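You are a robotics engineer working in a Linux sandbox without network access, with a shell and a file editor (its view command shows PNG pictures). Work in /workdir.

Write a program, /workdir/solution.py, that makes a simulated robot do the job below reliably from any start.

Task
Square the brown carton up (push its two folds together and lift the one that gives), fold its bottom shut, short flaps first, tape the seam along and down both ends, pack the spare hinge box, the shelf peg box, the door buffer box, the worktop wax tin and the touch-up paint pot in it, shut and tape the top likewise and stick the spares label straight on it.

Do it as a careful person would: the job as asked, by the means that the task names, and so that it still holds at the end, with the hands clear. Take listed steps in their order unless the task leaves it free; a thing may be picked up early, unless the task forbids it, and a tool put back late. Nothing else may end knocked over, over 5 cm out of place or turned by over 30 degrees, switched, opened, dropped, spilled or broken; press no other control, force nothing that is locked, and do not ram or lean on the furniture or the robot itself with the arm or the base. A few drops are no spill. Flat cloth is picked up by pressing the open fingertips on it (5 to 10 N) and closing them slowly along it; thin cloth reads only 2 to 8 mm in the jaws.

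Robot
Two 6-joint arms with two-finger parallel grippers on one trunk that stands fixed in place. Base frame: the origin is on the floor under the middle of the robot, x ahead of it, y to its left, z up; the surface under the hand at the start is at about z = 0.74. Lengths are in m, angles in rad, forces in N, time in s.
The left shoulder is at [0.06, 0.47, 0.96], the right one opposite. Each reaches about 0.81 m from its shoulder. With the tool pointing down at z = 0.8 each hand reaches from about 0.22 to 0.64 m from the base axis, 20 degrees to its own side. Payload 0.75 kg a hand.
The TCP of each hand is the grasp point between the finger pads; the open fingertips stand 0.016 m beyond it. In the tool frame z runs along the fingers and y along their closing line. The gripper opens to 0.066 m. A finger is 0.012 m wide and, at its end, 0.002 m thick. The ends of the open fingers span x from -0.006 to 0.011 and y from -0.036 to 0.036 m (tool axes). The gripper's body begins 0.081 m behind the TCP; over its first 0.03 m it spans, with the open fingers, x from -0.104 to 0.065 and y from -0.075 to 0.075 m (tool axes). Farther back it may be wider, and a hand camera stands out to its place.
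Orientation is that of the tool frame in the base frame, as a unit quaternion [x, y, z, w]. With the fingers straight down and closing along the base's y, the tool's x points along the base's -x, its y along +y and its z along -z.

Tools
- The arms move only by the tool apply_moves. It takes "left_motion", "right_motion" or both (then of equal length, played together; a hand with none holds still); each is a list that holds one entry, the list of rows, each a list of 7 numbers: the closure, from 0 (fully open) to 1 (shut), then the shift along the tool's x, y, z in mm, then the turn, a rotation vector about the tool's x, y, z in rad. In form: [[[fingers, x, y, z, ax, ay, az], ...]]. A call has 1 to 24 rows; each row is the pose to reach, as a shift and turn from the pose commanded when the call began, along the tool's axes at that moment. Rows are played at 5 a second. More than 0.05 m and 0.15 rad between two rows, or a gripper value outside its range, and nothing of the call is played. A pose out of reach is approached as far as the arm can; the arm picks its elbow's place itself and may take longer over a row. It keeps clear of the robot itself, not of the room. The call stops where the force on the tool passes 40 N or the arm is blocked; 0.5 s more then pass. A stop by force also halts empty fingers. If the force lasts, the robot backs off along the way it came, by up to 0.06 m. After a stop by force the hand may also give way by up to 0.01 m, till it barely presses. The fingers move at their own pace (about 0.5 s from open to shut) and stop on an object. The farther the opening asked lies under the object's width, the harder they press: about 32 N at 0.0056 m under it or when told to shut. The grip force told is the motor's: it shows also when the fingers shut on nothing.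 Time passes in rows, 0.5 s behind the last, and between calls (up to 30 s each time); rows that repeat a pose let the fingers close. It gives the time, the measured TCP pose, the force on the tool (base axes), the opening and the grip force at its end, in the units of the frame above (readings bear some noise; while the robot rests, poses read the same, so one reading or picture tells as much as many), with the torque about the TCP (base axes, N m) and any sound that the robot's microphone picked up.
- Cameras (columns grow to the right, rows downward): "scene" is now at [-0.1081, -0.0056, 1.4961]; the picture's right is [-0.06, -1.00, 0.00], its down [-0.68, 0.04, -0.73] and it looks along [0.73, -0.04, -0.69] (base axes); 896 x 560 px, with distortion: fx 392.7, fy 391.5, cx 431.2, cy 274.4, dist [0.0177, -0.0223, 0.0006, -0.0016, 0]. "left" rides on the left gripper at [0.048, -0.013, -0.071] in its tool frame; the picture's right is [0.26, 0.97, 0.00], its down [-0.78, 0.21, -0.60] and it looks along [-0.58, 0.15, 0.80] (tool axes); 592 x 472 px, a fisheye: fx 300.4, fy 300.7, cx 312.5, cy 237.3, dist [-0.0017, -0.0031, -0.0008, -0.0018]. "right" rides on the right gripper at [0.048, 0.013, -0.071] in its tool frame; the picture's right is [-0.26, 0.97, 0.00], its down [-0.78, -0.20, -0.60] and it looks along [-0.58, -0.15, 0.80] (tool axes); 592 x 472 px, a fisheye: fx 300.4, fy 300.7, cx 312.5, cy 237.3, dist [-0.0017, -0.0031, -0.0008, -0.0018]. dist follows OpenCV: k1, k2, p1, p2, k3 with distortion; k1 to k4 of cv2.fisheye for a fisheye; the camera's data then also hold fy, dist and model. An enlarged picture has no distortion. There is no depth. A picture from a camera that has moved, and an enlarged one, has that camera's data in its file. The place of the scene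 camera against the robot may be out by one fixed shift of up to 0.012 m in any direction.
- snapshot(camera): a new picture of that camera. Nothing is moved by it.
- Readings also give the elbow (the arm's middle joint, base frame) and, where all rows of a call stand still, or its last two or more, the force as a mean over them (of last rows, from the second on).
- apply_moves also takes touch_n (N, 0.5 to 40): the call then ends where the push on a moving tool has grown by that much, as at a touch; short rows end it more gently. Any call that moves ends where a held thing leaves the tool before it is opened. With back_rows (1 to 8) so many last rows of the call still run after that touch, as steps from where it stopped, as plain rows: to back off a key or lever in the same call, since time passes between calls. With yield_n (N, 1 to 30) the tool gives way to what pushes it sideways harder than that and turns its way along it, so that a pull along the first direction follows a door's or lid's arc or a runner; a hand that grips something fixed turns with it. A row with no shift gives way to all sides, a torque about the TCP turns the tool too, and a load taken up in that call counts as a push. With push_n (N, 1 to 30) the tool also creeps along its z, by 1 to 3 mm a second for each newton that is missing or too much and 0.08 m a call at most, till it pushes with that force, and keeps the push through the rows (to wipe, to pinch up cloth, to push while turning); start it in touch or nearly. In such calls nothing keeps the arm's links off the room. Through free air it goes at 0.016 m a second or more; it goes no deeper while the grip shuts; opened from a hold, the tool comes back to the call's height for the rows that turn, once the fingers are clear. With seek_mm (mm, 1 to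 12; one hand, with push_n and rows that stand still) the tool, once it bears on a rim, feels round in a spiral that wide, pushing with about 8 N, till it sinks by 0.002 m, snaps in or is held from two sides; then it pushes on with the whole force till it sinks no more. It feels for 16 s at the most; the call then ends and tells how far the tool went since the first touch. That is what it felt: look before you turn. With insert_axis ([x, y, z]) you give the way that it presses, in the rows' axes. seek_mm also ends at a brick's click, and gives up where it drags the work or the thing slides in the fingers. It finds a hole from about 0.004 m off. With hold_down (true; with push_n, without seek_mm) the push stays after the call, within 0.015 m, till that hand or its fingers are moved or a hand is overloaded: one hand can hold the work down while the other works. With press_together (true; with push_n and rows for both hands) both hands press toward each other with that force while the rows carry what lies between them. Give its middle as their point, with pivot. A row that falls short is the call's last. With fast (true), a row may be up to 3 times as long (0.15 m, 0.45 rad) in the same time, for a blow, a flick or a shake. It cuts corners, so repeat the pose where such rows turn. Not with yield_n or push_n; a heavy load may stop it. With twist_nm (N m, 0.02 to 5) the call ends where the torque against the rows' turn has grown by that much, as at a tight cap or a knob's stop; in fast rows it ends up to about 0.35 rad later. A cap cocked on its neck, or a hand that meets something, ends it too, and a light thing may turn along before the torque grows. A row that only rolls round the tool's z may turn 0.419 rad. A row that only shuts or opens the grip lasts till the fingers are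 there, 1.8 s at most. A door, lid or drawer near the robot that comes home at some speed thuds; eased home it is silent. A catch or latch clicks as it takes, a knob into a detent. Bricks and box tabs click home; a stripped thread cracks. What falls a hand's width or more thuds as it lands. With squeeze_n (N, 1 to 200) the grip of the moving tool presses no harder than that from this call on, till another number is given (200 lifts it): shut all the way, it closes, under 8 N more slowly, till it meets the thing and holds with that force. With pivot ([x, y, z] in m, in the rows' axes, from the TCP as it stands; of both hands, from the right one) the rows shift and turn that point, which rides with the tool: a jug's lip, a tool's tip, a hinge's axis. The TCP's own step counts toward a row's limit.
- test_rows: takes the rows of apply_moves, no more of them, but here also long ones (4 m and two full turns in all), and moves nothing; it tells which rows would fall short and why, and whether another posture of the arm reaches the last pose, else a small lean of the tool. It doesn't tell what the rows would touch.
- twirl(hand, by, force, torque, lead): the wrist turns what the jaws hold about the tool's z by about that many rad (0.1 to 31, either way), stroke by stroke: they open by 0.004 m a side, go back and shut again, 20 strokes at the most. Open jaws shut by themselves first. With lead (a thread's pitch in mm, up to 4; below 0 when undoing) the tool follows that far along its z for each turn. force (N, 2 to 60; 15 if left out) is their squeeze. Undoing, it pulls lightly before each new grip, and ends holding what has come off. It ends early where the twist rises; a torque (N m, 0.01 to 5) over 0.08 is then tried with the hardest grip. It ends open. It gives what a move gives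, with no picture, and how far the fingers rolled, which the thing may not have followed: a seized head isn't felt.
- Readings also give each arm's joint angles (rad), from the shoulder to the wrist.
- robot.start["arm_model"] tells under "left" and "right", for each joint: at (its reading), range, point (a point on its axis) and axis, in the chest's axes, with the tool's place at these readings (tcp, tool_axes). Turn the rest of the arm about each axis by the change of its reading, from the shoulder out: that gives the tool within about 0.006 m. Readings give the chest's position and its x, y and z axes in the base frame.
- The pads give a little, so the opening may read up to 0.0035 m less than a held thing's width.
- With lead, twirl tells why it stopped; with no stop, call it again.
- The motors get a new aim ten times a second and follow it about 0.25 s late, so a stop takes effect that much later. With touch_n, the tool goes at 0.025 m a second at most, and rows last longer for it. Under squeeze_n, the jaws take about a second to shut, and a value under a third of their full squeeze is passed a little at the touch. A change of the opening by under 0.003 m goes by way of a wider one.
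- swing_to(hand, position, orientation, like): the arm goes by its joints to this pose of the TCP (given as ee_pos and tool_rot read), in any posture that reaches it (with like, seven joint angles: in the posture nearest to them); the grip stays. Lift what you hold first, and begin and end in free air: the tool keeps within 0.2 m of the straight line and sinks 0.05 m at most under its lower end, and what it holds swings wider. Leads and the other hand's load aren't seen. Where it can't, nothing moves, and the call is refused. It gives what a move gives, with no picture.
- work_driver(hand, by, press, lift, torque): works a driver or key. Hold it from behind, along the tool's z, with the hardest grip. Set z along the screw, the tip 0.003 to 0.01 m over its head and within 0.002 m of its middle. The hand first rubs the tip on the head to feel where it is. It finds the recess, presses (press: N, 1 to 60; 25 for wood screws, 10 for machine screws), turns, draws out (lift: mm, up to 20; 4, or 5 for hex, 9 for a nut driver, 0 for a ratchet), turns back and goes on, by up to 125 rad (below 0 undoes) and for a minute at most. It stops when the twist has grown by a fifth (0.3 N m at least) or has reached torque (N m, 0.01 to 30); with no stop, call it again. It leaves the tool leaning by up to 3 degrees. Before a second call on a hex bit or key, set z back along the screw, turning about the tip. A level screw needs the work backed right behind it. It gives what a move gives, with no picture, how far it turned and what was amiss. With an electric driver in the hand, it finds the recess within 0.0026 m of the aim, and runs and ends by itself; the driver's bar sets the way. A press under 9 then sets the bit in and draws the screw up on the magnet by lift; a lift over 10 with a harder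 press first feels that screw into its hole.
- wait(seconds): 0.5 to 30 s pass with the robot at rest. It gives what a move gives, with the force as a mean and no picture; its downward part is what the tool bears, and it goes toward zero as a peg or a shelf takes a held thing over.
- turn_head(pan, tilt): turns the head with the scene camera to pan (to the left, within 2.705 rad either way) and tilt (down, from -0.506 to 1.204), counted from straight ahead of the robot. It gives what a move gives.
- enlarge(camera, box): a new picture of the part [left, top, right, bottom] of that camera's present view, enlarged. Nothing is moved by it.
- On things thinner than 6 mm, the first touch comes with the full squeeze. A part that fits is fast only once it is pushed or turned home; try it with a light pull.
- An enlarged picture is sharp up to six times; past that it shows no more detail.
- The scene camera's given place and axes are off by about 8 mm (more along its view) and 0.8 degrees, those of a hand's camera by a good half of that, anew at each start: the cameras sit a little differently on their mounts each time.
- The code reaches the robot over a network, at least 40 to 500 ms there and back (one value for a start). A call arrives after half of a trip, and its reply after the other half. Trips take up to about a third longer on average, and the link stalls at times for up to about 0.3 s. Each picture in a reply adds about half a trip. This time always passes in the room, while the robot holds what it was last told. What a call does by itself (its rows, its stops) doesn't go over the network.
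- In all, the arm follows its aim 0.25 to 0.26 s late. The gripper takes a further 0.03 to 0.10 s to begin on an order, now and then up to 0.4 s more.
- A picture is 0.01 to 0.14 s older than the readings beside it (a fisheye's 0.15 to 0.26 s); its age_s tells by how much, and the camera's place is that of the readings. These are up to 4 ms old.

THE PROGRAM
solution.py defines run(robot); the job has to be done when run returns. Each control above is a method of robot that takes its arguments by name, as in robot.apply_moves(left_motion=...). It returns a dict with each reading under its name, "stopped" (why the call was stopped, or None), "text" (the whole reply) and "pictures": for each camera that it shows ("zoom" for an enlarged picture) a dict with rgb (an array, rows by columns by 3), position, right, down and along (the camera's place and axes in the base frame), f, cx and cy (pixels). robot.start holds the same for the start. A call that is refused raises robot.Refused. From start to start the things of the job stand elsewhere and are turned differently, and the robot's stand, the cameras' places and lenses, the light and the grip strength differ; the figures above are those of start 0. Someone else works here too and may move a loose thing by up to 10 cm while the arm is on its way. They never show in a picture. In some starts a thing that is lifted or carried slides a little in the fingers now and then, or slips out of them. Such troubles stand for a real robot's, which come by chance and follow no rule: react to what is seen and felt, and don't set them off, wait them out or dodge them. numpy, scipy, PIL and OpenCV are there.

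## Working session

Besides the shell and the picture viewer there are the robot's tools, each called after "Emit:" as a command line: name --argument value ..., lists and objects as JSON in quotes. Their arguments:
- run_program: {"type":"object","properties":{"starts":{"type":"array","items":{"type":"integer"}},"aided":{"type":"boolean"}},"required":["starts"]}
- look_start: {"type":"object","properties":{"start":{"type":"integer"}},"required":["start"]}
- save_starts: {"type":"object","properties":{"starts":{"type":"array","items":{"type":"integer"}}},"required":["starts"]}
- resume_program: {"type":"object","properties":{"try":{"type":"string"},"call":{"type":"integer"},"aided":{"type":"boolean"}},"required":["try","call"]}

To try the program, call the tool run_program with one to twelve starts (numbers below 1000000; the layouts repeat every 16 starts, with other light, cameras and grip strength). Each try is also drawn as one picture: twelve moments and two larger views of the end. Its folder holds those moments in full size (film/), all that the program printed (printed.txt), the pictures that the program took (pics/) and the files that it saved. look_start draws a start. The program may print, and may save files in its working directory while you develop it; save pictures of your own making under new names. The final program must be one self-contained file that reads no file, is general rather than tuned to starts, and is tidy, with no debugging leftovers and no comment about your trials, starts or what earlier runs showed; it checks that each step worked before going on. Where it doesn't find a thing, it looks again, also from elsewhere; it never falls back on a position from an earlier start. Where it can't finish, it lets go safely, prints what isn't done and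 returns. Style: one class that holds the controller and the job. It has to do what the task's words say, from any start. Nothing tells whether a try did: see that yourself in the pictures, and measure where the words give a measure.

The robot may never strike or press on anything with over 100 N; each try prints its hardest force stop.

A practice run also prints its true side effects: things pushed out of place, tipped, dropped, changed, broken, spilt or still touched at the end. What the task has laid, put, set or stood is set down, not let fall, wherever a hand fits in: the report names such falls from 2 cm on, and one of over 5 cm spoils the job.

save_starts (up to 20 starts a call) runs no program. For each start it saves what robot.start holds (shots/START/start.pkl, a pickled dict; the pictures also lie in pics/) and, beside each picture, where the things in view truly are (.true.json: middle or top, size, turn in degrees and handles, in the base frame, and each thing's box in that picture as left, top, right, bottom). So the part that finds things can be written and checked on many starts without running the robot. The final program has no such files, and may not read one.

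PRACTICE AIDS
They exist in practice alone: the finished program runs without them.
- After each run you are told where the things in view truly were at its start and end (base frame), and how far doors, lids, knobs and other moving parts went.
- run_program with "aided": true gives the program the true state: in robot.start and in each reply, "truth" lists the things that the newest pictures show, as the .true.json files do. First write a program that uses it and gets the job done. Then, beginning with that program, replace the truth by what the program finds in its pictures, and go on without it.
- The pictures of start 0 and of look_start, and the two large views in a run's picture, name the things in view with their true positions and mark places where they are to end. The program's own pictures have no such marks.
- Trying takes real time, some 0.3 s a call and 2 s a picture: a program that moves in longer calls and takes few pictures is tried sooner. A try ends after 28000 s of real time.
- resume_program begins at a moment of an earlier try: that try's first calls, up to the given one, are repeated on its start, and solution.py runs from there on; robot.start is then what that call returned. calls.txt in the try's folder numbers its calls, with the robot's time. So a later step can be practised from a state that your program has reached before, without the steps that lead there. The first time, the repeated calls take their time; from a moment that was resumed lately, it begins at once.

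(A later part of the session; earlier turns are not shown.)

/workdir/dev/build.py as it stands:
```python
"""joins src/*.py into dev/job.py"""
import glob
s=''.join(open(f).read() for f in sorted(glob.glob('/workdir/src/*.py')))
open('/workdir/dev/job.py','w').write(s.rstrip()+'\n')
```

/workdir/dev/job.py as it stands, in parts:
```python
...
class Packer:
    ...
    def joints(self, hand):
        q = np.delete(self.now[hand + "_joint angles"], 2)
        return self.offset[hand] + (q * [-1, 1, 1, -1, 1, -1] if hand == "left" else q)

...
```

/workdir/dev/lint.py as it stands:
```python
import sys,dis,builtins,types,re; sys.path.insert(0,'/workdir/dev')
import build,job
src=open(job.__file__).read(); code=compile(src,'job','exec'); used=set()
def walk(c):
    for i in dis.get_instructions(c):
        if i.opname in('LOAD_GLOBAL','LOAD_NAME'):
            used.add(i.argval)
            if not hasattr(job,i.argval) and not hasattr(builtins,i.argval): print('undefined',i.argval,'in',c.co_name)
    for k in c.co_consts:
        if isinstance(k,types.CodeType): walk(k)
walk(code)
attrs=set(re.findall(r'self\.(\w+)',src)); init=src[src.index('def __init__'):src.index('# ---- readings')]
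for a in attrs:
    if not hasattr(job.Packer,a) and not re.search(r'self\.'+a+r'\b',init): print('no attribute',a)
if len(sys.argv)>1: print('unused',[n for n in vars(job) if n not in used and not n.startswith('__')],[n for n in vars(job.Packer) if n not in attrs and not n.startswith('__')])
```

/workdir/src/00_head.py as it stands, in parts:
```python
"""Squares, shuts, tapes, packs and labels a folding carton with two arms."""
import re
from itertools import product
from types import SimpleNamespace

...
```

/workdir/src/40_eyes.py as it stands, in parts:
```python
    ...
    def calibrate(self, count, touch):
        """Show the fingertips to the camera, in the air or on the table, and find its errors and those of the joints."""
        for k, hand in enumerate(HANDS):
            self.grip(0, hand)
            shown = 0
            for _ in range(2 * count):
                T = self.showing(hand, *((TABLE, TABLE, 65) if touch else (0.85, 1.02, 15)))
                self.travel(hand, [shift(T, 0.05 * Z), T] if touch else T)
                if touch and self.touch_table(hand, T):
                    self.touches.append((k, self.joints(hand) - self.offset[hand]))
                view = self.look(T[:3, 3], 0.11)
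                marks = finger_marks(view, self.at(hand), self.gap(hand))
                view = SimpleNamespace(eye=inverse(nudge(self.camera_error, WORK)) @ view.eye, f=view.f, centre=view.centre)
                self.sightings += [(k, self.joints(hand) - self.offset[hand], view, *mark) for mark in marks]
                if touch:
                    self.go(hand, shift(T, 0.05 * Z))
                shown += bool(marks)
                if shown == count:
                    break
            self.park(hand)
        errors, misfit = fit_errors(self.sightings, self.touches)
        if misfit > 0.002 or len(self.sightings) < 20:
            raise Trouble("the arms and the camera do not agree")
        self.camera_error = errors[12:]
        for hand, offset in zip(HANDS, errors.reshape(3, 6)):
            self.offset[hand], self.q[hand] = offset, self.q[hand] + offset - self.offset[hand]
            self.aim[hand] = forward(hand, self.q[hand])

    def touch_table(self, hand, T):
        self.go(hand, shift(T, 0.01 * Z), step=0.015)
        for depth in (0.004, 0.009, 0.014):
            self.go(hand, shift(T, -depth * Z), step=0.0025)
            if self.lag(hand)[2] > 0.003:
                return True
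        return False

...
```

```bash
cd /workdir; cat dev/dev.py dev/steps.py dev/mock.py; cat /tmp/m1.py
```

```text
"""development wrapper round job.Packer: state per call, truth, debug pictures"""
import sys,os,glob,pickle,json,time; sys.path.insert(0,'/workdir/dev')
import build
from job import *
import job
np.set_printoptions(precision=4,suppress=True,linewidth=170)
from base import project as proj0
D=np.radians
class Dev(Packer):
    verbose=True
    SKIP=('robot','now','n','_v')
    def __init__(s,robot,resume=None):
        s.n=0; s.truth={}; s.st={}
        Packer.__init__(s,robot); s.settruth(robot.start)
        if resume and robot.start['clock']>0:
            s.n=resume[1]; st={}
            with open(glob.glob(f'/workdir/runs/{resume[0]}*/state.pkl')[0],'rb') as fh:
                while True:
                    try: k,v=pickle.load(fh); st[k]=v
                    except Exception: break
            for k in sorted(st):
                if k<s.n:
                    with open('state.pkl','ab') as g: pickle.dump((k,st[k]),g)
            s.__dict__.update(pickle.loads(st[s.n]))
    def settruth(s,r):
        if isinstance(r.get('truth'),list):
            s.truth={t['name']:t for t in r['truth']}; s.st.setdefault('seen',{}).update(s.truth)
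    def save(s):
        with open('state.pkl','ab') as f: pickle.dump((s.n,pickle.dumps({k:v for k,v in s.__dict__.items() if k not in s.SKIP})),f)
    def call(s,name,**kw):
        s.n+=1; r=Packer.call(s,name,**kw)
        if name in('snapshot','enlarge'): s.settruth(r)
        s.save(); return r
    def look(s,middle,half):
        v=Packer.look(s,middle,half)
        with open('views.pkl','ab') as f: pickle.dump(SimpleNamespace(eye=v.eye,f=v.f,centre=v.centre,size=v.size,table=s.table_tones,n=s.n,truth=s.truth,q={h:s.joints(h) for h in HANDS},gap={h:s.gap(h) for h in HANDS},middle=middle,half=half),f)
        s._v=v; return v
    def mark(s,tag): s.save(); print(f'== {tag} [{s.n}]')
    def show(s,tag='',hands=HANDS):
        o=f'[{s.n}] {tag}'
        for h in ([hands] if isinstance(hands,str) else hands):
            o+=f' | {h[0]} {s.at(h)[:3,3].round(3)} e{(s.lag(h)*1000).round(1)} {np.degrees(np.linalg.norm(turn_between(s.at(h),s.aim[h]))):.1f}d F{np.round(s.now[h+"_ft_force"])} g{s.gap(h)*1000:.1f}'
        for l in s.now['text'].split('\n'):
            if not l.startswith(('clock','left_','right_','chest','head pan','left joints','right joints','stops so')) and 'f, cx and cy' not in l: o+=' // '+l
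        print(o)
    def view(s,P,half=0.3,quiet=False):
        pic=s.st.get('scenepic')
        if pic is None: pic=s.st['scenepic']={k:v for k,v in s.call('snapshot',camera='scene')['pictures']['scene'].items() if k!='rgb'}
        uv=proj0(pic,P)[0]; w=half*pic['f']/np.linalg.norm(np.array(P)-pic['position']); h=w*0.75
        z=s.call('enlarge',camera='scene',box=[int(v) for v in (max(uv[0]-w,0),max(uv[1]-h,0),min(uv[0]+w,896),min(uv[1]+h,560))])
        if not quiet: s.tsum()
        return z['pictures']['zoom']
    def tsum(s):
        T=s.truth; g=lambda n:T.get("brown carton "+n,{}).get("now"); c=T.get("brown carton")
        f=lambda e:" ".join(k[0].upper()+str(g(k+" "+e+" flap")) for k in ("left","right","front","back") if g(k+" "+e+" flap") is not None)
        print(f"   T[{s.n}] wall",s.wall(),"| bot",f("bottom"),"| top",f("top"),"|","" if not c else (c["centre"],c["yaw"],c["tilt"]))
    def wall(s):
        g=lambda n:s.truth.get("brown carton "+n,{}).get("now")
        return g("left wall") or g("right wall") or (g("back wall") and round(180-g("back wall"),1))
    def true_things(s):
        for n,t in s.st['seen'].items():
            if 'size' in t and 'centre' in t and not n.startswith('brown') and n!='spares label':
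                s.things[n]=(flat(t['centre'],D(t['yaw'])),np.array(t['size'])/2)
    def lying(s):
        t=s.truth['brown carton']; a=heading(D(t['yaw'])); return np.array([*t['centre'][:2],0.74]),a,np.cross(Z,a)
    def choose(s,hand,paths,closure=None,without=(),**kw):
        try: return Packer.choose(s,hand,paths,closure,without,**kw)
        except Trouble:
            names=['table']+[n for n in s.things if n not in without]+['other']
            for p in paths[:4*s.verbose]:
                room,tr=best_track(hand,p)
                c=None if tr is None else s.clearances(hand,tr,closure,('table',*without)).min(axis=0)
                print('# room',round(room,2),None if tr is None else (len(tr),{n:round(float(v),3) for n,v in zip(names,c) if v<0.01}))
            raise
    def see_carton(s,*a,**k):
        k0=k.get('least',0.2); t0=time.time()
        try: v=Packer.see_carton(s,*a,**k)
        finally:
            v=s.__dict__.pop('_v'); 
            lines=carton_points(carton_lines(v,s.faces(),s.carton.row,s.carton.height),[s.carton.row],s.carton.height)[0]
            s.overlay(v,lines); r=s.carton.row
            print(f'[{s.n}] carton {r[:2].round(3)} {np.degrees(r[2:]).round(1)} fit {edge_fit(v,lines):.2f} | err {s.carterr()}')
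        return v
    def overlay(s,v,lines):
        im=v.rgb.copy()
        for l in project(v,lines): cv2.line(im,tuple((l[0]*16).astype(int)),tuple(((l[0]+0.4*(l[1]-l[0]))*16).astype(int)),(0,255,255),1,cv2.LINE_AA,4)
        cv2.imwrite(f'o{s.n:04d}.jpg',im[...,::-1])
    def carterr(s):
        t=s.truth.get('brown carton')
        if t is None: return '?'
        x,y,yaw,ph=s.carton.row; w=s.wall()
        if s.carton.height is None: return f"{((np.array([x,y])-t['centre'][:2])*1000).round()} {np.degrees(yaw)-t['yaw']:.1f} wall {w} tilt {t['tilt']}"
        d=min((np.array([x,y])+k*(WIDTH*heading(yaw+ph)+BOARD/2*heading(yaw+np.pi/2))[:2]-t['centre'][:2] for k in (1,-1)),key=np.linalg.norm)
        return f"{(d*1000).round()} {np.degrees(wrap(yaw-D(t['yaw']),np.pi)):.1f} wall {w} tilt {t['tilt']}"
    def report(s):
        for n,(T,h) in s.things.items():
            t=s.st.get('seen',{}).get({'tape gun':'blue tape gun'}.get(n,n))
            if n=='label feeder': t=s.st.get('seen',{}).get('spares label'); T=s.label@flat([0,0,0],-np.pi/2)
            if t and 'centre' in t: print(n[:12],((T[:3,3]-t['centre'])*1000).round(1)[:2],round(float(np.degrees(wrap(yaw_of(T)-D(t['yaw']),np.pi))),1),end='; ')
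        print('edge',s.edge,'leaflet',s.things['leaflet'][0][:2,3].round(2),round(np.degrees(yaw_of(s.things['leaflet'][0]))),s.things['leaflet'][1].round(2))
    def rate_site(s,m,y):
        r=Packer.rate_site(s,m,y)
        if r>0: print('site',m[:2].round(3),round(np.degrees(y)),round(r,2))
        return r
    def touch_table(s,h,T):
        try: return Packer.touch_table(s,h,T)
        finally: print(f'[{s.n}] touch {h} {T[:2,3].round(2)} z {(finger_ends(s.at(h),s.gap(h))[:,2].min()-0.74)*1000:.1f} lag {s.lag(h)[2]*1000:.1f} F {np.round(s.now[h+"_ft_force"])}')
from dev import *
def park(s):
    s.things['wall']=(pose([0.9,0,1.0]),np.array([0.1,1,0.5]))
    s.travel('left',tool([0.3,0.45,1.08],-Z,Y)); s.travel('right',tool([0.28,-0.62,1.08],-Z,Y))
    s.call('snapshot',camera='scene'); s.true_things()
def flatbox(s,C,a,h=0.013): s.things['carton']=(flat(C+0.085*a+h/2*Z,np.arctan2(a[1],a[0])),np.array([0.205,0.135,h/2]))
def crack(s,C,a,b,top=40):
    flatbox(s,C,a); tl=D(30); tr=D(58)
    L=tip(C-0.008*a-0.15*b,-Z*np.cos(tl)+b*np.sin(tl),-a); R=tip(C+0.305*a-0.075*b,-Z*np.cos(tr)-a*np.sin(tr),Z,0.034)
    s.grip(1,'left'); s.travel('right',[shift(R,0.05*Z),R]); s.travel('left',[shift(L,0.04*Z),L])
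    s.move({'left':shift(L,0.004*Z),'right':shift(R,0.0005*Z)},step=0.01)
    s.by('left',-0.012*Z,step=0.005); L=shift(L,Z*(s.at('left')[2,3]+0.0005-L[2,3])); s.go('left',L,step=0.005)
    s.by('right',-0.035*a,step=0.004); s.by('left',0.026*b,step=0.004); s.by('left',-0.018*Z,step=0.004)
    R=s.aim['right']
    s.go('right',[shift(R,0.155*((np.cos(t)-1)*a+(np.sin(t)-0.035)*Z)) for t in D(np.linspace(2,top,5)[1:])],step=0.015)
def foldhand(O,a,ph,hmin=0.13):
    w=np.array([0.24+0.17*np.cos(ph),0.17*np.sin(ph)]); d=np.linalg.norm(w); h=max(w[1],hmin) if ph<np.pi/2 else w[1]
    el=np.arcsin(h/d)-np.arctan2(w[1],w[0])+ph/2; z=-a*np.cos(el)-Z*np.sin(el)
    return tip(O+a*np.sqrt(d*d-h*h)+(h+0.004)*Z+z*min(0.075,0.028/np.tan(ph/2)),z,Z)
def kframe(p,a,h): return pose(p,np.column_stack([a,h,np.cross(a,h)]))
def standup(s,C,a,b,ph,goal,a1):
    e=np.array([np.cos(ph),0,np.sin(ph)]); K0=along(kframe(C+0.002*Z,a,b),0.085*e); K2=kframe([*goal,0.74+0.135],a1,-Z)
    s.things['carton']=(K0,np.array([0.12+0.085*e[0],0.135,0.087*e[2]]))
    path=[shift(K0,0.03*Z)]+[between(K0,K2,t) for t in np.linspace(0,1,7)[1:]]
    for T,z in zip(path[1:],(0.90,0.92,0.925,0.925,0.92,0.895)): T[2,3]=z
    path.append(K2); c=[]
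    for p in (35,40,45,50):
      for sg in (1,-1):
        g=tool([0.12,-0.108,0],np.cos(D(p))*Y-np.sin(D(p))*e,sg*np.cross(Y,e))
        P=[along(K0@g,[0,0,-0.06]),K0@g]+[K@g for K in path]; c.append(P+[along(P[-1],[0,0,-0.05])])
    P=c[s.choose('right',c,0.4,('carton',))]
    s.grip(0.3,'right'); s.travel('right',P); s.go('right',P[1],step=0.015); s.grip(1,'right'); s.show('grip','right')
    s.go('right',P[2:-2]); s.go('right',P[-2],step=0.005); s.grip(0.3,'right'); s.go('right',P[-1],step=0.015)
    s.things['carton']=(K2,np.array([0.12+0.085*e[0],0.135,0.087*e[2]]))
def tube(s,base=0.74):
    """corners FL,FR,BR,BL of the standing tube from truth"""
    t=s.st['seen']['brown carton']; a=heading(D(t['yaw'])); up=s.st.get('up',-1); n=np.cross(a,up*Z); ph=D(s.wall() or s.st.get('ph',90)); s.st['ph']=np.degrees(ph)
    e=np.cos(ph)*a+np.sin(ph)*n; F=np.array([*t['centre'][:2],0]); c=np.array([F-0.12*a,F+0.12*a,F+0.12*a+0.17*e,F-0.12*a+0.17*e])
    return c,a,e
def flap_pt(Hn,m,ang,r,off=0.0):
    return Hn+r*(np.sin(ang)*m+np.cos(ang)*Z)+off*(-np.cos(ang)*m+np.sin(ang)*Z)
def tubethings(s,c,a,e,zh=0.925):
    s.things.pop('carton',None); n=unit(e-a*(a@e))
    for k,(p,q) in dict(F=(0,1),B=(3,2)).items():
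        s.things['flap'+k]=(flat((c[p]+c[q])/2+(0.74+zh+0.084)/2*Z,np.arctan2(a[1],a[0])),np.array([0.12,0.002,(zh+0.084-0.74)/2]))
def shortpath(s,Hf,w,m,fwd,zh,top=100,d0=0.03):
    """Hf: hinge end at the held side, w: along the hinge, m: inward"""
    out=[]
    for sg in (1,-1):
      for el0 in (75,65,55):
        P=[]
        for t,off in [(0,0.035)]+[(t,0.006) for t in range(0,top+1,10)]:
            k=np.clip((t-30)/40,0,1); el=D(el0+(88-el0)*np.clip(t/90,0,1)); d=d0+(0.085-d0)*k
            P.append(tip(flap_pt(Hf+d*w+zh*Z,m,D(t),0.062,off*np.cos(D(min(t,90)))),fwd*np.cos(el)-Z*np.sin(el),sg*w))
        out.append([shift(P[0],0.05*Z)]+P)
    return out[s.choose('right',out,1,near=0.01)]
def ang(s,n): return s.st['seen']['brown carton '+n]['now']
def wedgepath(Hn,m,top,w):
    P=[]
    for t in list(range(0,top+1,10)):
        el=D(np.interp(t,[0,20,70],[30,32,88])); z=-m*np.cos(el)-Z*np.sin(el); dn=m*np.sin(el)-Z*np.cos(el)
        p=flap_pt(Hn,m,D(t),0.081)+0.025*z-0.013*dn if el+D(t)<np.pi/2 else flap_pt(Hn,m,D(t),0.06,0.004)
        P.append(tip(p,z,w))
    return [shift(P[0],0.04*Z)]+P
def farcrease(Hn,m,e,tilt=30,side=33):
    """poses by the place of the inner fingertip"""
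    z=unit(-Z-np.tan(D(tilt))*m-np.tan(D(side))*e); T=tool([0,0,0],z,m)
    if T[:3,0]@e<0: T=tool([0,0,0],z,-m)
    y=T[:3,1]*np.sign(T[:3,1]@m)
    return lambda x,h,g=0.066: shift(T,Hn+x*m+h*Z-0.016*z-y*g/2)
ROLLER=np.array([0.142,-0.0505,0.0]); GRIP=tool([-0.078,-0.017,-0.004],[np.cos(D(27)),0,-np.sin(D(27))],Y)
GUN=np.array([[0.02,0,-0.004,0.03],[0.036,0.01,0,0.058],[0.142,-0.051,0.012,0.017],[0.142,-0.051,-0.012,0.017],[0.1,-0.03,0,0.03],[-0.14,-0.017,0,0.02]])
def gunat(P,pitch,fwd):
    u=np.cos(pitch)*fwd-np.sin(pitch)*Z; v=np.sin(pitch)*fwd+np.cos(pitch)*Z
    return along(pose(P,np.column_stack([u,v,np.cross(u,v)])),-ROLLER)@GRIP
def takegun(s,G):
    T=G@GRIP; s.grip(0,'right'); s.things.pop('blue tape gun',None); s.travel('right',[shift(T,0.1*Z),T])
    s.go('right',shift(T,0.04*Z)); s.go('right',T,step=0.01); s.grip(1,'right')
    s.load['right']=(4.5,np.c_[put(inverse(GRIP),GUN[:,:3]),GUN[:,3]]); s.nose['right']=put(inverse(GRIP),ROLLER); s.by('right',0.2*Z,step=0.02)
def roller(s): return put(s.at('right'),s.nose['right'])
def holdpose(p,f,el): return tip(p,f*np.cos(D(el))-Z*np.sin(D(el)),np.cross(Z,f))
def geo(s,top=0.931):
    c,a,e=tube(s); n=np.cross(a,-Z); O=c.mean(axis=0)+top*Z; f=-a
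    s.things['carton']=(flat(O-0.095*Z,np.arctan2(f[1],f[0])),np.array([0.12,0.085,0.095])); return O,f,n
def rshow(s,tag,O,f):
    d=(roller(s)-O)*1000; n=np.cross(f,Z); F=np.array(s.now['right_ft_force'])
    print(f'[{s.n}] {tag} roller {d@f:.0f} {d@n:.0f} {d[2]:.0f} F {F@f:.0f} {F@n:.0f} {F[2]:.0f}', s.now['text'].split('\n')[-1][:150] if 'sound' in s.now['text'] or 'heard' in s.now['text'] else '')
HANDLE=np.array([-0.0943,-0.0168,-0.004])
def guntruth(s,guess=None):
    t=s.truth.get('blue tape gun')
    if t is None: return None
    G0=guess if guess is not None else s.at('right')@inverse(GRIP); c=np.array(t['centre']); h=np.array(t['handles'][0])
    def res(x):
        R=Rotation.from_rotvec(x).as_matrix()@G0[:3,:3]
        return np.r_[(R@HANDLE-(h-c))/0.0005,wrap(np.arctan2(R[1,0],R[0,0])-D(t['yaw']))/0.008*np.hypot(R[0,0],R[1,0]),(np.arccos(np.clip(R[2,2],-1,1))-D(t['tilt']))/0.008]
    r=least_squares(res,np.zeros(3)); G=pose(c,Rotation.from_rotvec(r.x).as_matrix()@G0[:3,:3]); s.st['gunfit']=r.cost
    return G
def gunpose(P,pitch,fwd): return gunat(P,pitch,fwd)@inverse(GRIP)
def fixgun(s):
    if type(s.robot).__name__=='Mock' and 'held' in s.st: return
    G=guntruth(s); s.st['held']=inverse(s.aim['right'])@G; s.nose['right']=put(s.st['held'],ROLLER)
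def tshow(s,tag,half=0.16,V=None):
    c,a,e=tube(s); O=c.mean(axis=0)+s.st.get('top',0.931)*Z
    s.view(O+0.04*Z if V is None else V,half,True); G=guntruth(s); c,a,e=tube(s); O=c.mean(axis=0)+s.st.get('top',0.931)*Z; f=-a*np.sign(-a[0]); n=np.cross(f,Z)
    d=(put(G,ROLLER)-O)*1000; F=np.array(s.now['right_ft_force']); w=G[:3,2]; u=G[:3,0]; g=lambda n:s.truth.get("brown carton "+n,{}).get("now"); e='bottom' if s.st.get('up',-1)<0 else 'top'
    print(f'[{s.n}] {tag} roller {d@f:.0f} {d@n:.0f} {d[2]:.0f} pitch {np.degrees(np.arctan2(-u[2],u@f)):.0f} w {np.degrees(w@f):.0f} {np.degrees(w[2]):.0f} F {F@f:.0f} {F@n:.0f} {F[2]:.0f} g{s.gap("right")*1000:.1f} | O {O[:2].round(3)} {np.degrees(np.arctan2(f[1],f[0])):.0f} F{g("front "+e+" flap")} B{g("back "+e+" flap")}',[k for k in s.truth if 'tape' in k and 'gun' not in k])
def sounds(s): 
    l=[l for l in s.now['text'].split('\n') if not l.startswith(('clock','left_','right_','chest','head pan','left joints','right joints','stops so')) and 'f, cx and cy' not in l]
    if l: print('   //',l)
EYE={'left':(np.array([0.048,-0.013,-0.071]),unit([-0.58,0.15,0.80])),'right':(np.array([0.048,0.013,-0.071]),unit([-0.58,-0.15,0.80]))}
def handlook(s,hand,target,places,half=0.1,off=(0,0,0)):
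    c=[]
    for p in places:
        v=unit(target-p); R0=Rotation.align_vectors([v],[unit(EYE[hand][1]+np.array(off))])[0]
        for r in range(0,360,20):
            R=(Rotation.from_rotvec(v*D(r))*R0).as_matrix(); c.append([pose(p-R@EYE[hand][0],R)])
    s.travel(hand,c[s.choose(hand,c)])
    pic=s.call('snapshot',camera=hand)['pictures'][hand]; uv=proj0(pic,target)[0]; w=half*pic['f']/np.linalg.norm(target-pic['position']); h=w*0.8
    return s.call('enlarge',camera=hand,box=[int(v) for v in (max(uv[0]-w,0),max(uv[1]-h,0),min(uv[0]+w,592),min(uv[1]+h,472))])
def putgun(s,G):
    T=G@GRIP; s.travel('right',[shift(T,0.08*Z),T]); s.go('right',shift(T,0.015*Z),step=0.015); s.go('right',T,step=0.004)
    del s.load['right']; s.nose['right']=TIP*Z; s.go('right',T); s.grip(0,'right'); s.by('right',0.1*Z)
def flippaths(C0,f0,C1,f1,sense,hand,roll,el=14,lift=0.935):
    """C: place of the pinch's middle at the start and the end"""
    k=1 if hand=='left' else -1; P=[]
    def at(C,f,t,el,out):
        n=np.cross(f,Z); T=tip(C-k*(0.087+out)*n,k*n,roll*f); p=C-k*(0.087+out)*n
        T=turned(T,n,sense*t,p); y=T[:3,1]; y=y*np.sign(np.cross(y,k*n)[2]+1e-9)
        return turned(T,y,-D(el),p)
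    P=[at(C0,f0,0,el,0.03),at(C0,f0,0,el,0)]
    for t in np.linspace(0,1,9):
        C=C0*(1-t)+C1*t; C[2]=lift; f=unit(f0*(1-t)+f1*t); P.append(at(C,f,np.pi*t,el*np.cos(np.pi*t)**2,0))
    return P+[at(C1+0.012*Z,f1,np.pi,el,0),at(C1,f1,np.pi,el,0),at(C1,f1,np.pi,el,0.03)]
"""kinematic mock with perfect belief: from mock import make; s=make(layout)"""
import sys,io,contextlib,traceback; sys.path.insert(0,'/workdir/dev')
from dev import *
from layouts import truth
# gun x,y,yaw; label x,y,yaw; edge; leaflet front x,y,yaw
EXTRA={0:(.41,-.59,19,.455,.13,4,.2,.64,-.37,-12),1:(.50,-.57,26,.585,.195,-22,.26,.72,-.2,-10),2:(.53,-.565,20,.645,.13,28,.27,.76,-.18,10),3:(.603,-.592,15,.675,.196,22,.32,.78,-.2,0),
4:(.43,-.675,33,.50,.13,-5,.2,.72,-.42,-5),5:(.52,-.535,24,.60,.22,-8,.24,.67,-.14,3),6:(.53,-.61,0,.535,.13,4,.2,.67,-.24,0),7:(.37,-.655,2,.475,.11,2,.2,.6,-.4,8),
8:(.51,-.575,10,.62,.22,17,.32,.72,-.26,5),9:(.50,-.60,27,.58,.16,5,.27,.8,-.25,2),10:(.43,-.55,18,.635,.09,-15,.22,.67,-.33,-6),11:(.57,-.575,-3,.645,.23,10,.32,.82,-.17,-10),
12:(.38,-.66,17,.485,.08,0,.2,.66,-.35,0),13:(.546,-.595,-8,.609,.121,-4,.28,.73,-.27,0),14:(.55,-.55,-8,.575,.24,15,.25,.69,-.12,3),15:(.45,-.585,35,.535,.11,5,.2,.66,-.27,0)}
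CART={6:(.38,-.23,-92),10:(.42,-.11,-97)}
class Mock:
    class Refused(Exception): pass
    def __init__(s,n):
        s.start=pickle.load(open(f'/workdir/shots/{n%16}/start.pkl','rb')); s.r=dict(s.start); s.calls=0; s.rows=0
    def reply(s,**kw):
        c=s.ctl; r=dict(s.r,stopped=None,text='',**kw); s.calls+=1
        for h in HANDS:
            T=c.aim[h]; q=c.q[h]*([-1,1,1,-1,1,-1] if h=='left' else 1)
            r[h+'_ee_pos']=T[:3,3].tolist(); r[h+'_tool_rot']=Rotation.from_matrix(T[:3,:3]).as_quat().tolist(); r[h+'_joint angles']=np.insert(q,2,0).tolist()
            g=0.066*(1-c.closure[h])
            if c.closure[h]==1: g=c.goods[c.target].size[1]-0.001 if c.target else 0.022 if c.target==0 else 0.003
            r[h+'_finger_gap']=g
        return r
    def apply_moves(s,**kw):
        for h in HANDS:
            P=np.eye(4)
            for r in kw.get(h+'_motion',[[]])[0]:
                T=pose(np.array(r[1:4])/1000,Rotation.from_rotvec(r[4:]).as_matrix())
                if steps(P,T,0.05,0.15)>1: print('ROW TOO LONG',h)
                P=T
        s.rows+=max(len(kw.get(h+'_motion',[[]])[0]) for h in HANDS)
        return s.reply()
    def wait(s,**kw): return s.reply()
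class Belief(Dev):
    target=None; verbose=False
    def save(s): pass
    def look(s,*a): s.robot.calls+=1; return None
    def see_carton(s,*a,**k): s.robot.calls+=1; s.note_carton()
    def find_good(s,n): g=s.goods[n]; s.things[n]=(g.T,g.size/2); return g
    def find_gun(s): s.things["tape gun"]=(s.gun,np.array([0.155,0.064,0.029]))
    def find_label(s): s.things["label feeder"]=(along(s.label,[0.0145,0,-0.037]),np.array([0.0715,0.06,0.039]))
    def find_furniture(s): pass
    def touch_table(s,h,T): s.go(h,T); return True
    def pick(s,h,n,g): s.target=n; return Dev.pick(s,h,n,g)
    def set_down(s,*a,**k): Dev.set_down(s,*a,**k); s.target=None
    def rate_site(s,m,y): return Packer.rate_site(s,m,y)
job.still_there=lambda *a:True
def make(n,cls=Belief):
    m=Mock(n); s=cls(m); m.ctl=s; s.now=m.reply(); T=truth(n); e=EXTRA[n]
    s.gun=flat([e[0],e[1],0.769],D(e[2])); s.label=flat([e[3],e[4],0.815],D(e[5])); s.edge=e[6]
    s.things['leaflet']=(along(flat([e[7],e[8],0.87],D(e[9])),[0.1,0,0]),np.array([0.1,0.175,0.13]))
    for k,(c,size,rnd) in GOODS.items(): s.goods[k]=SimpleNamespace(T=flat(T[k]['centre'],D(T[k]['yaw'])),size=size,round=rnd,corners=drum(size[0],size[2]) if rnd else block(size))
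    c=CART.get(n) or (*T['brown carton']['centre'][:2],T['brown carton']['yaw'])
    s.carton=SimpleNamespace(row=np.array([c[0],c[1],D(c[2]),D(2)]),height=None,upper=np.zeros(4),lower=np.zeros(4))
    s.scene=view_of(m.start['pictures']['scene']); s.survey(); return s
def each(fn,layouts,cls=Belief):
    from multiprocessing import Pool
    global one
    def one(n):
        o=io.StringIO(); t0=time.time()
        with contextlib.redirect_stdout(o):
            try: s=make(n,cls); fn(s); print('ok',s.robot.calls,s.robot.rows)
            except Trouble as e: print('TROUBLE',e,[f.name for f in traceback.extract_tb(e.__traceback__)][2:5])
            except Exception: print(''.join(l for l in traceback.format_exc().splitlines(True) if '^^' not in l and '~~' not in l)[-500:])
        return f'{n:2d} {time.time()-t0:.0f}s '+' | '.join(o.getvalue().strip().split('\n'))
    one.__qualname__='one'
    with Pool(2) as p:
        for r in p.imap(one,layouts): print(r,flush=True)
import sys; sys.path.insert(0,'/workdir/dev')
from mock import *
def fn(s):
    for name in sorted(GOODS,key=lambda n:-s.goods[n].T[1,3]): s.clear_away(name)
    s.park(); s.lay_ready(); print(s.carton.row[:2].round(2),round(np.degrees(s.carton.row[2])),round(s.rate_site(s.frame()[0],s.carton.row[2]),2))
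    s.crack_open(); s.press_folds(); s.stand_up()
each(fn,[int(a) for a in sys.argv[1:]] or range(16))
```

```bash
cd /workdir; python3 - <<'E'
import re
p='src/40_eyes.py'; t=open(p).read()
t=t.replace('''                if touch and self.touch_table(hand, T):
                    self.touches.append((k, self.joints(hand) - self.offset[hand]))
''','''                with suppress(Trouble):
                    if touch and self.touch_table(hand, T):
                        self.touches.append((k, self.joints(hand) - self.offset[hand]))
''')
open(p,'w').write(t)
p='src/00_head.py'; t=open(p).read()
t=t.replace('import re\n','import re\nfrom contextlib import suppress\n'); open(p,'w').write(t)
E
python3 dev/build.py; python3 dev/lint.py; ls runs | tail -5; cat dev/ov.py dev/mont.py dev/rep.py
```

```text
070_start3
071_start3
072_start13
073_start13
073_start7
import sys,glob,cv2,numpy as np
# ov.py run(or last) sel cols width : overlays o*.jpg ; sel = -N | a-b | a,b
runs=sorted(glob.glob('/workdir/runs/*'),key=lambda d:int(d.split('/')[-1].split('_')[0]))
run=runs[-1] if sys.argv[1]=='last' else [r for r in runs if r.split('/')[-1].startswith(sys.argv[1])][-1]
fs=sorted(glob.glob(run+'/o*.jpg')); sel=sys.argv[2]; num=lambda f:int(f[-8:-4])
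if sel.startswith('-'): fs=fs[int(sel):]
elif sel!='all': fs=[f for f in fs if any(int(p.split('-')[0])<=num(f)<=int(p.split('-')[-1]) for p in sel.split(','))]
cols=int(sys.argv[3]); w=int(sys.argv[4]); h=int(w*0.8); W=np.zeros((h*((len(fs)+cols-1)//cols),w*cols,3),np.uint8)
for k,f in enumerate(fs):
    i=cv2.imread(f); s=min(w/i.shape[1],h/i.shape[0]); i=cv2.resize(i,None,fx=s,fy=s,interpolation=cv2.INTER_AREA)[:h,:w]; cv2.putText(i,str(num(f)),(4,16),0,0.55,(0,255,255),2)
    W[k//cols*h:k//cols*h+i.shape[0],k%cols*w:k%cols*w+i.shape[1]]=i
cv2.imwrite('/workdir/tmp/m.png',W); print(run,len(fs))
import sys,glob,re
from PIL import Image, ImageDraw
# mont.py run pattern(s) [cols] [width]
run=sorted(glob.glob(f'/workdir/runs/{sys.argv[1]}*'))[-1] if sys.argv[1]!='last' else sorted(glob.glob('/workdir/runs/*'),key=lambda d:int(d.split('/')[-1].split('_')[0]))[-1]
sel=sys.argv[2]; cols=int(sys.argv[3]) if len(sys.argv)>3 else 3; w=int(sys.argv[4]) if len(sys.argv)>4 else 560
fs=sorted(glob.glob(run+'/pics/*.png'),key=lambda f:int(f.split('/')[-1].split('_')[0]))
if sel=='film': fs=sorted(glob.glob(run+'/film/*.png'))
elif sel=='all': fs=[f for f in fs if not f.split('/')[-1].startswith('000')]
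elif sel in('zoom','scene','left','right'): fs=[f for f in fs if sel in f.split('/')[-1] and not f.split('/')[-1].startswith('000')]
elif sel.startswith('-'): fs=fs[int(sel):]
else:
    want=set()
    for a in sel.split(','):
        if '-' in a: x,y=a.split('-'); want|=set(range(int(x),int(y)+1))
        else: want.add(int(a))
    fs=[f for f in fs if int(f.split('/')[-1].split('_')[0]) in want]
ims=[Image.open(f).convert('RGB') for f in fs]; ims=[i.resize((w,int(i.height*w/i.width)),Image.LANCZOS) for i in ims]
h=max(i.height for i in ims); W=Image.new('RGB',(w*min(cols,len(ims)),h*((len(ims)+cols-1)//cols)))
for k,(i,f) in enumerate(zip(ims,fs)):
    ImageDraw.Draw(i).text((3,3),f.split('/')[-1][:-4],fill=(255,255,0),stroke_width=1,stroke_fill=(0,0,0)); W.paste(i,((k%cols)*w,(k//cols)*h))
W.save('/workdir/tmp/m.png'); print(run,len(ims),W.size)
"""replay helpers: views of a run, offline"""
from vis import *
def states(run):
    st={}
    with open(glob.glob(f'/workdir/runs/{run}*/state.pkl')[0],'rb') as fh:
        while True:
            try: k,v=pickle.load(fh); st[k]=v
            except Exception: break
    return st
def finish(v,rgb,table):
    v.rgb=rgb; v.fields={}; v.tones=tones(rgb)-table
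    v.hidden=cv2.dilate(cv2.morphologyEx(coloured(v,'dark').astype(np.uint8),cv2.MORPH_OPEN,np.ones((9,9))),np.ones((9,9)))>0
    return v
def zooms(run):
    d=glob.glob(f'/workdir/runs/{run}*')[0]
    return sorted(glob.glob(d+'/pics/*zoom.png'),key=lambda f:int(f.split('/')[-1].split('_')[0]))
def views(run):
    d=glob.glob(f'/workdir/runs/{run}*')[0]; out=[]
    with open(d+'/views.pkl','rb') as fh:
        while True:
            try: out.append(pickle.load(fh))
            except Exception: break
    for e,f in zip(out,zooms(run)): e.file=f
    return out
def load(e): return finish(SimpleNamespace(**vars(e)),cv2.imread(e.file)[...,::-1].copy(),e.table)
```

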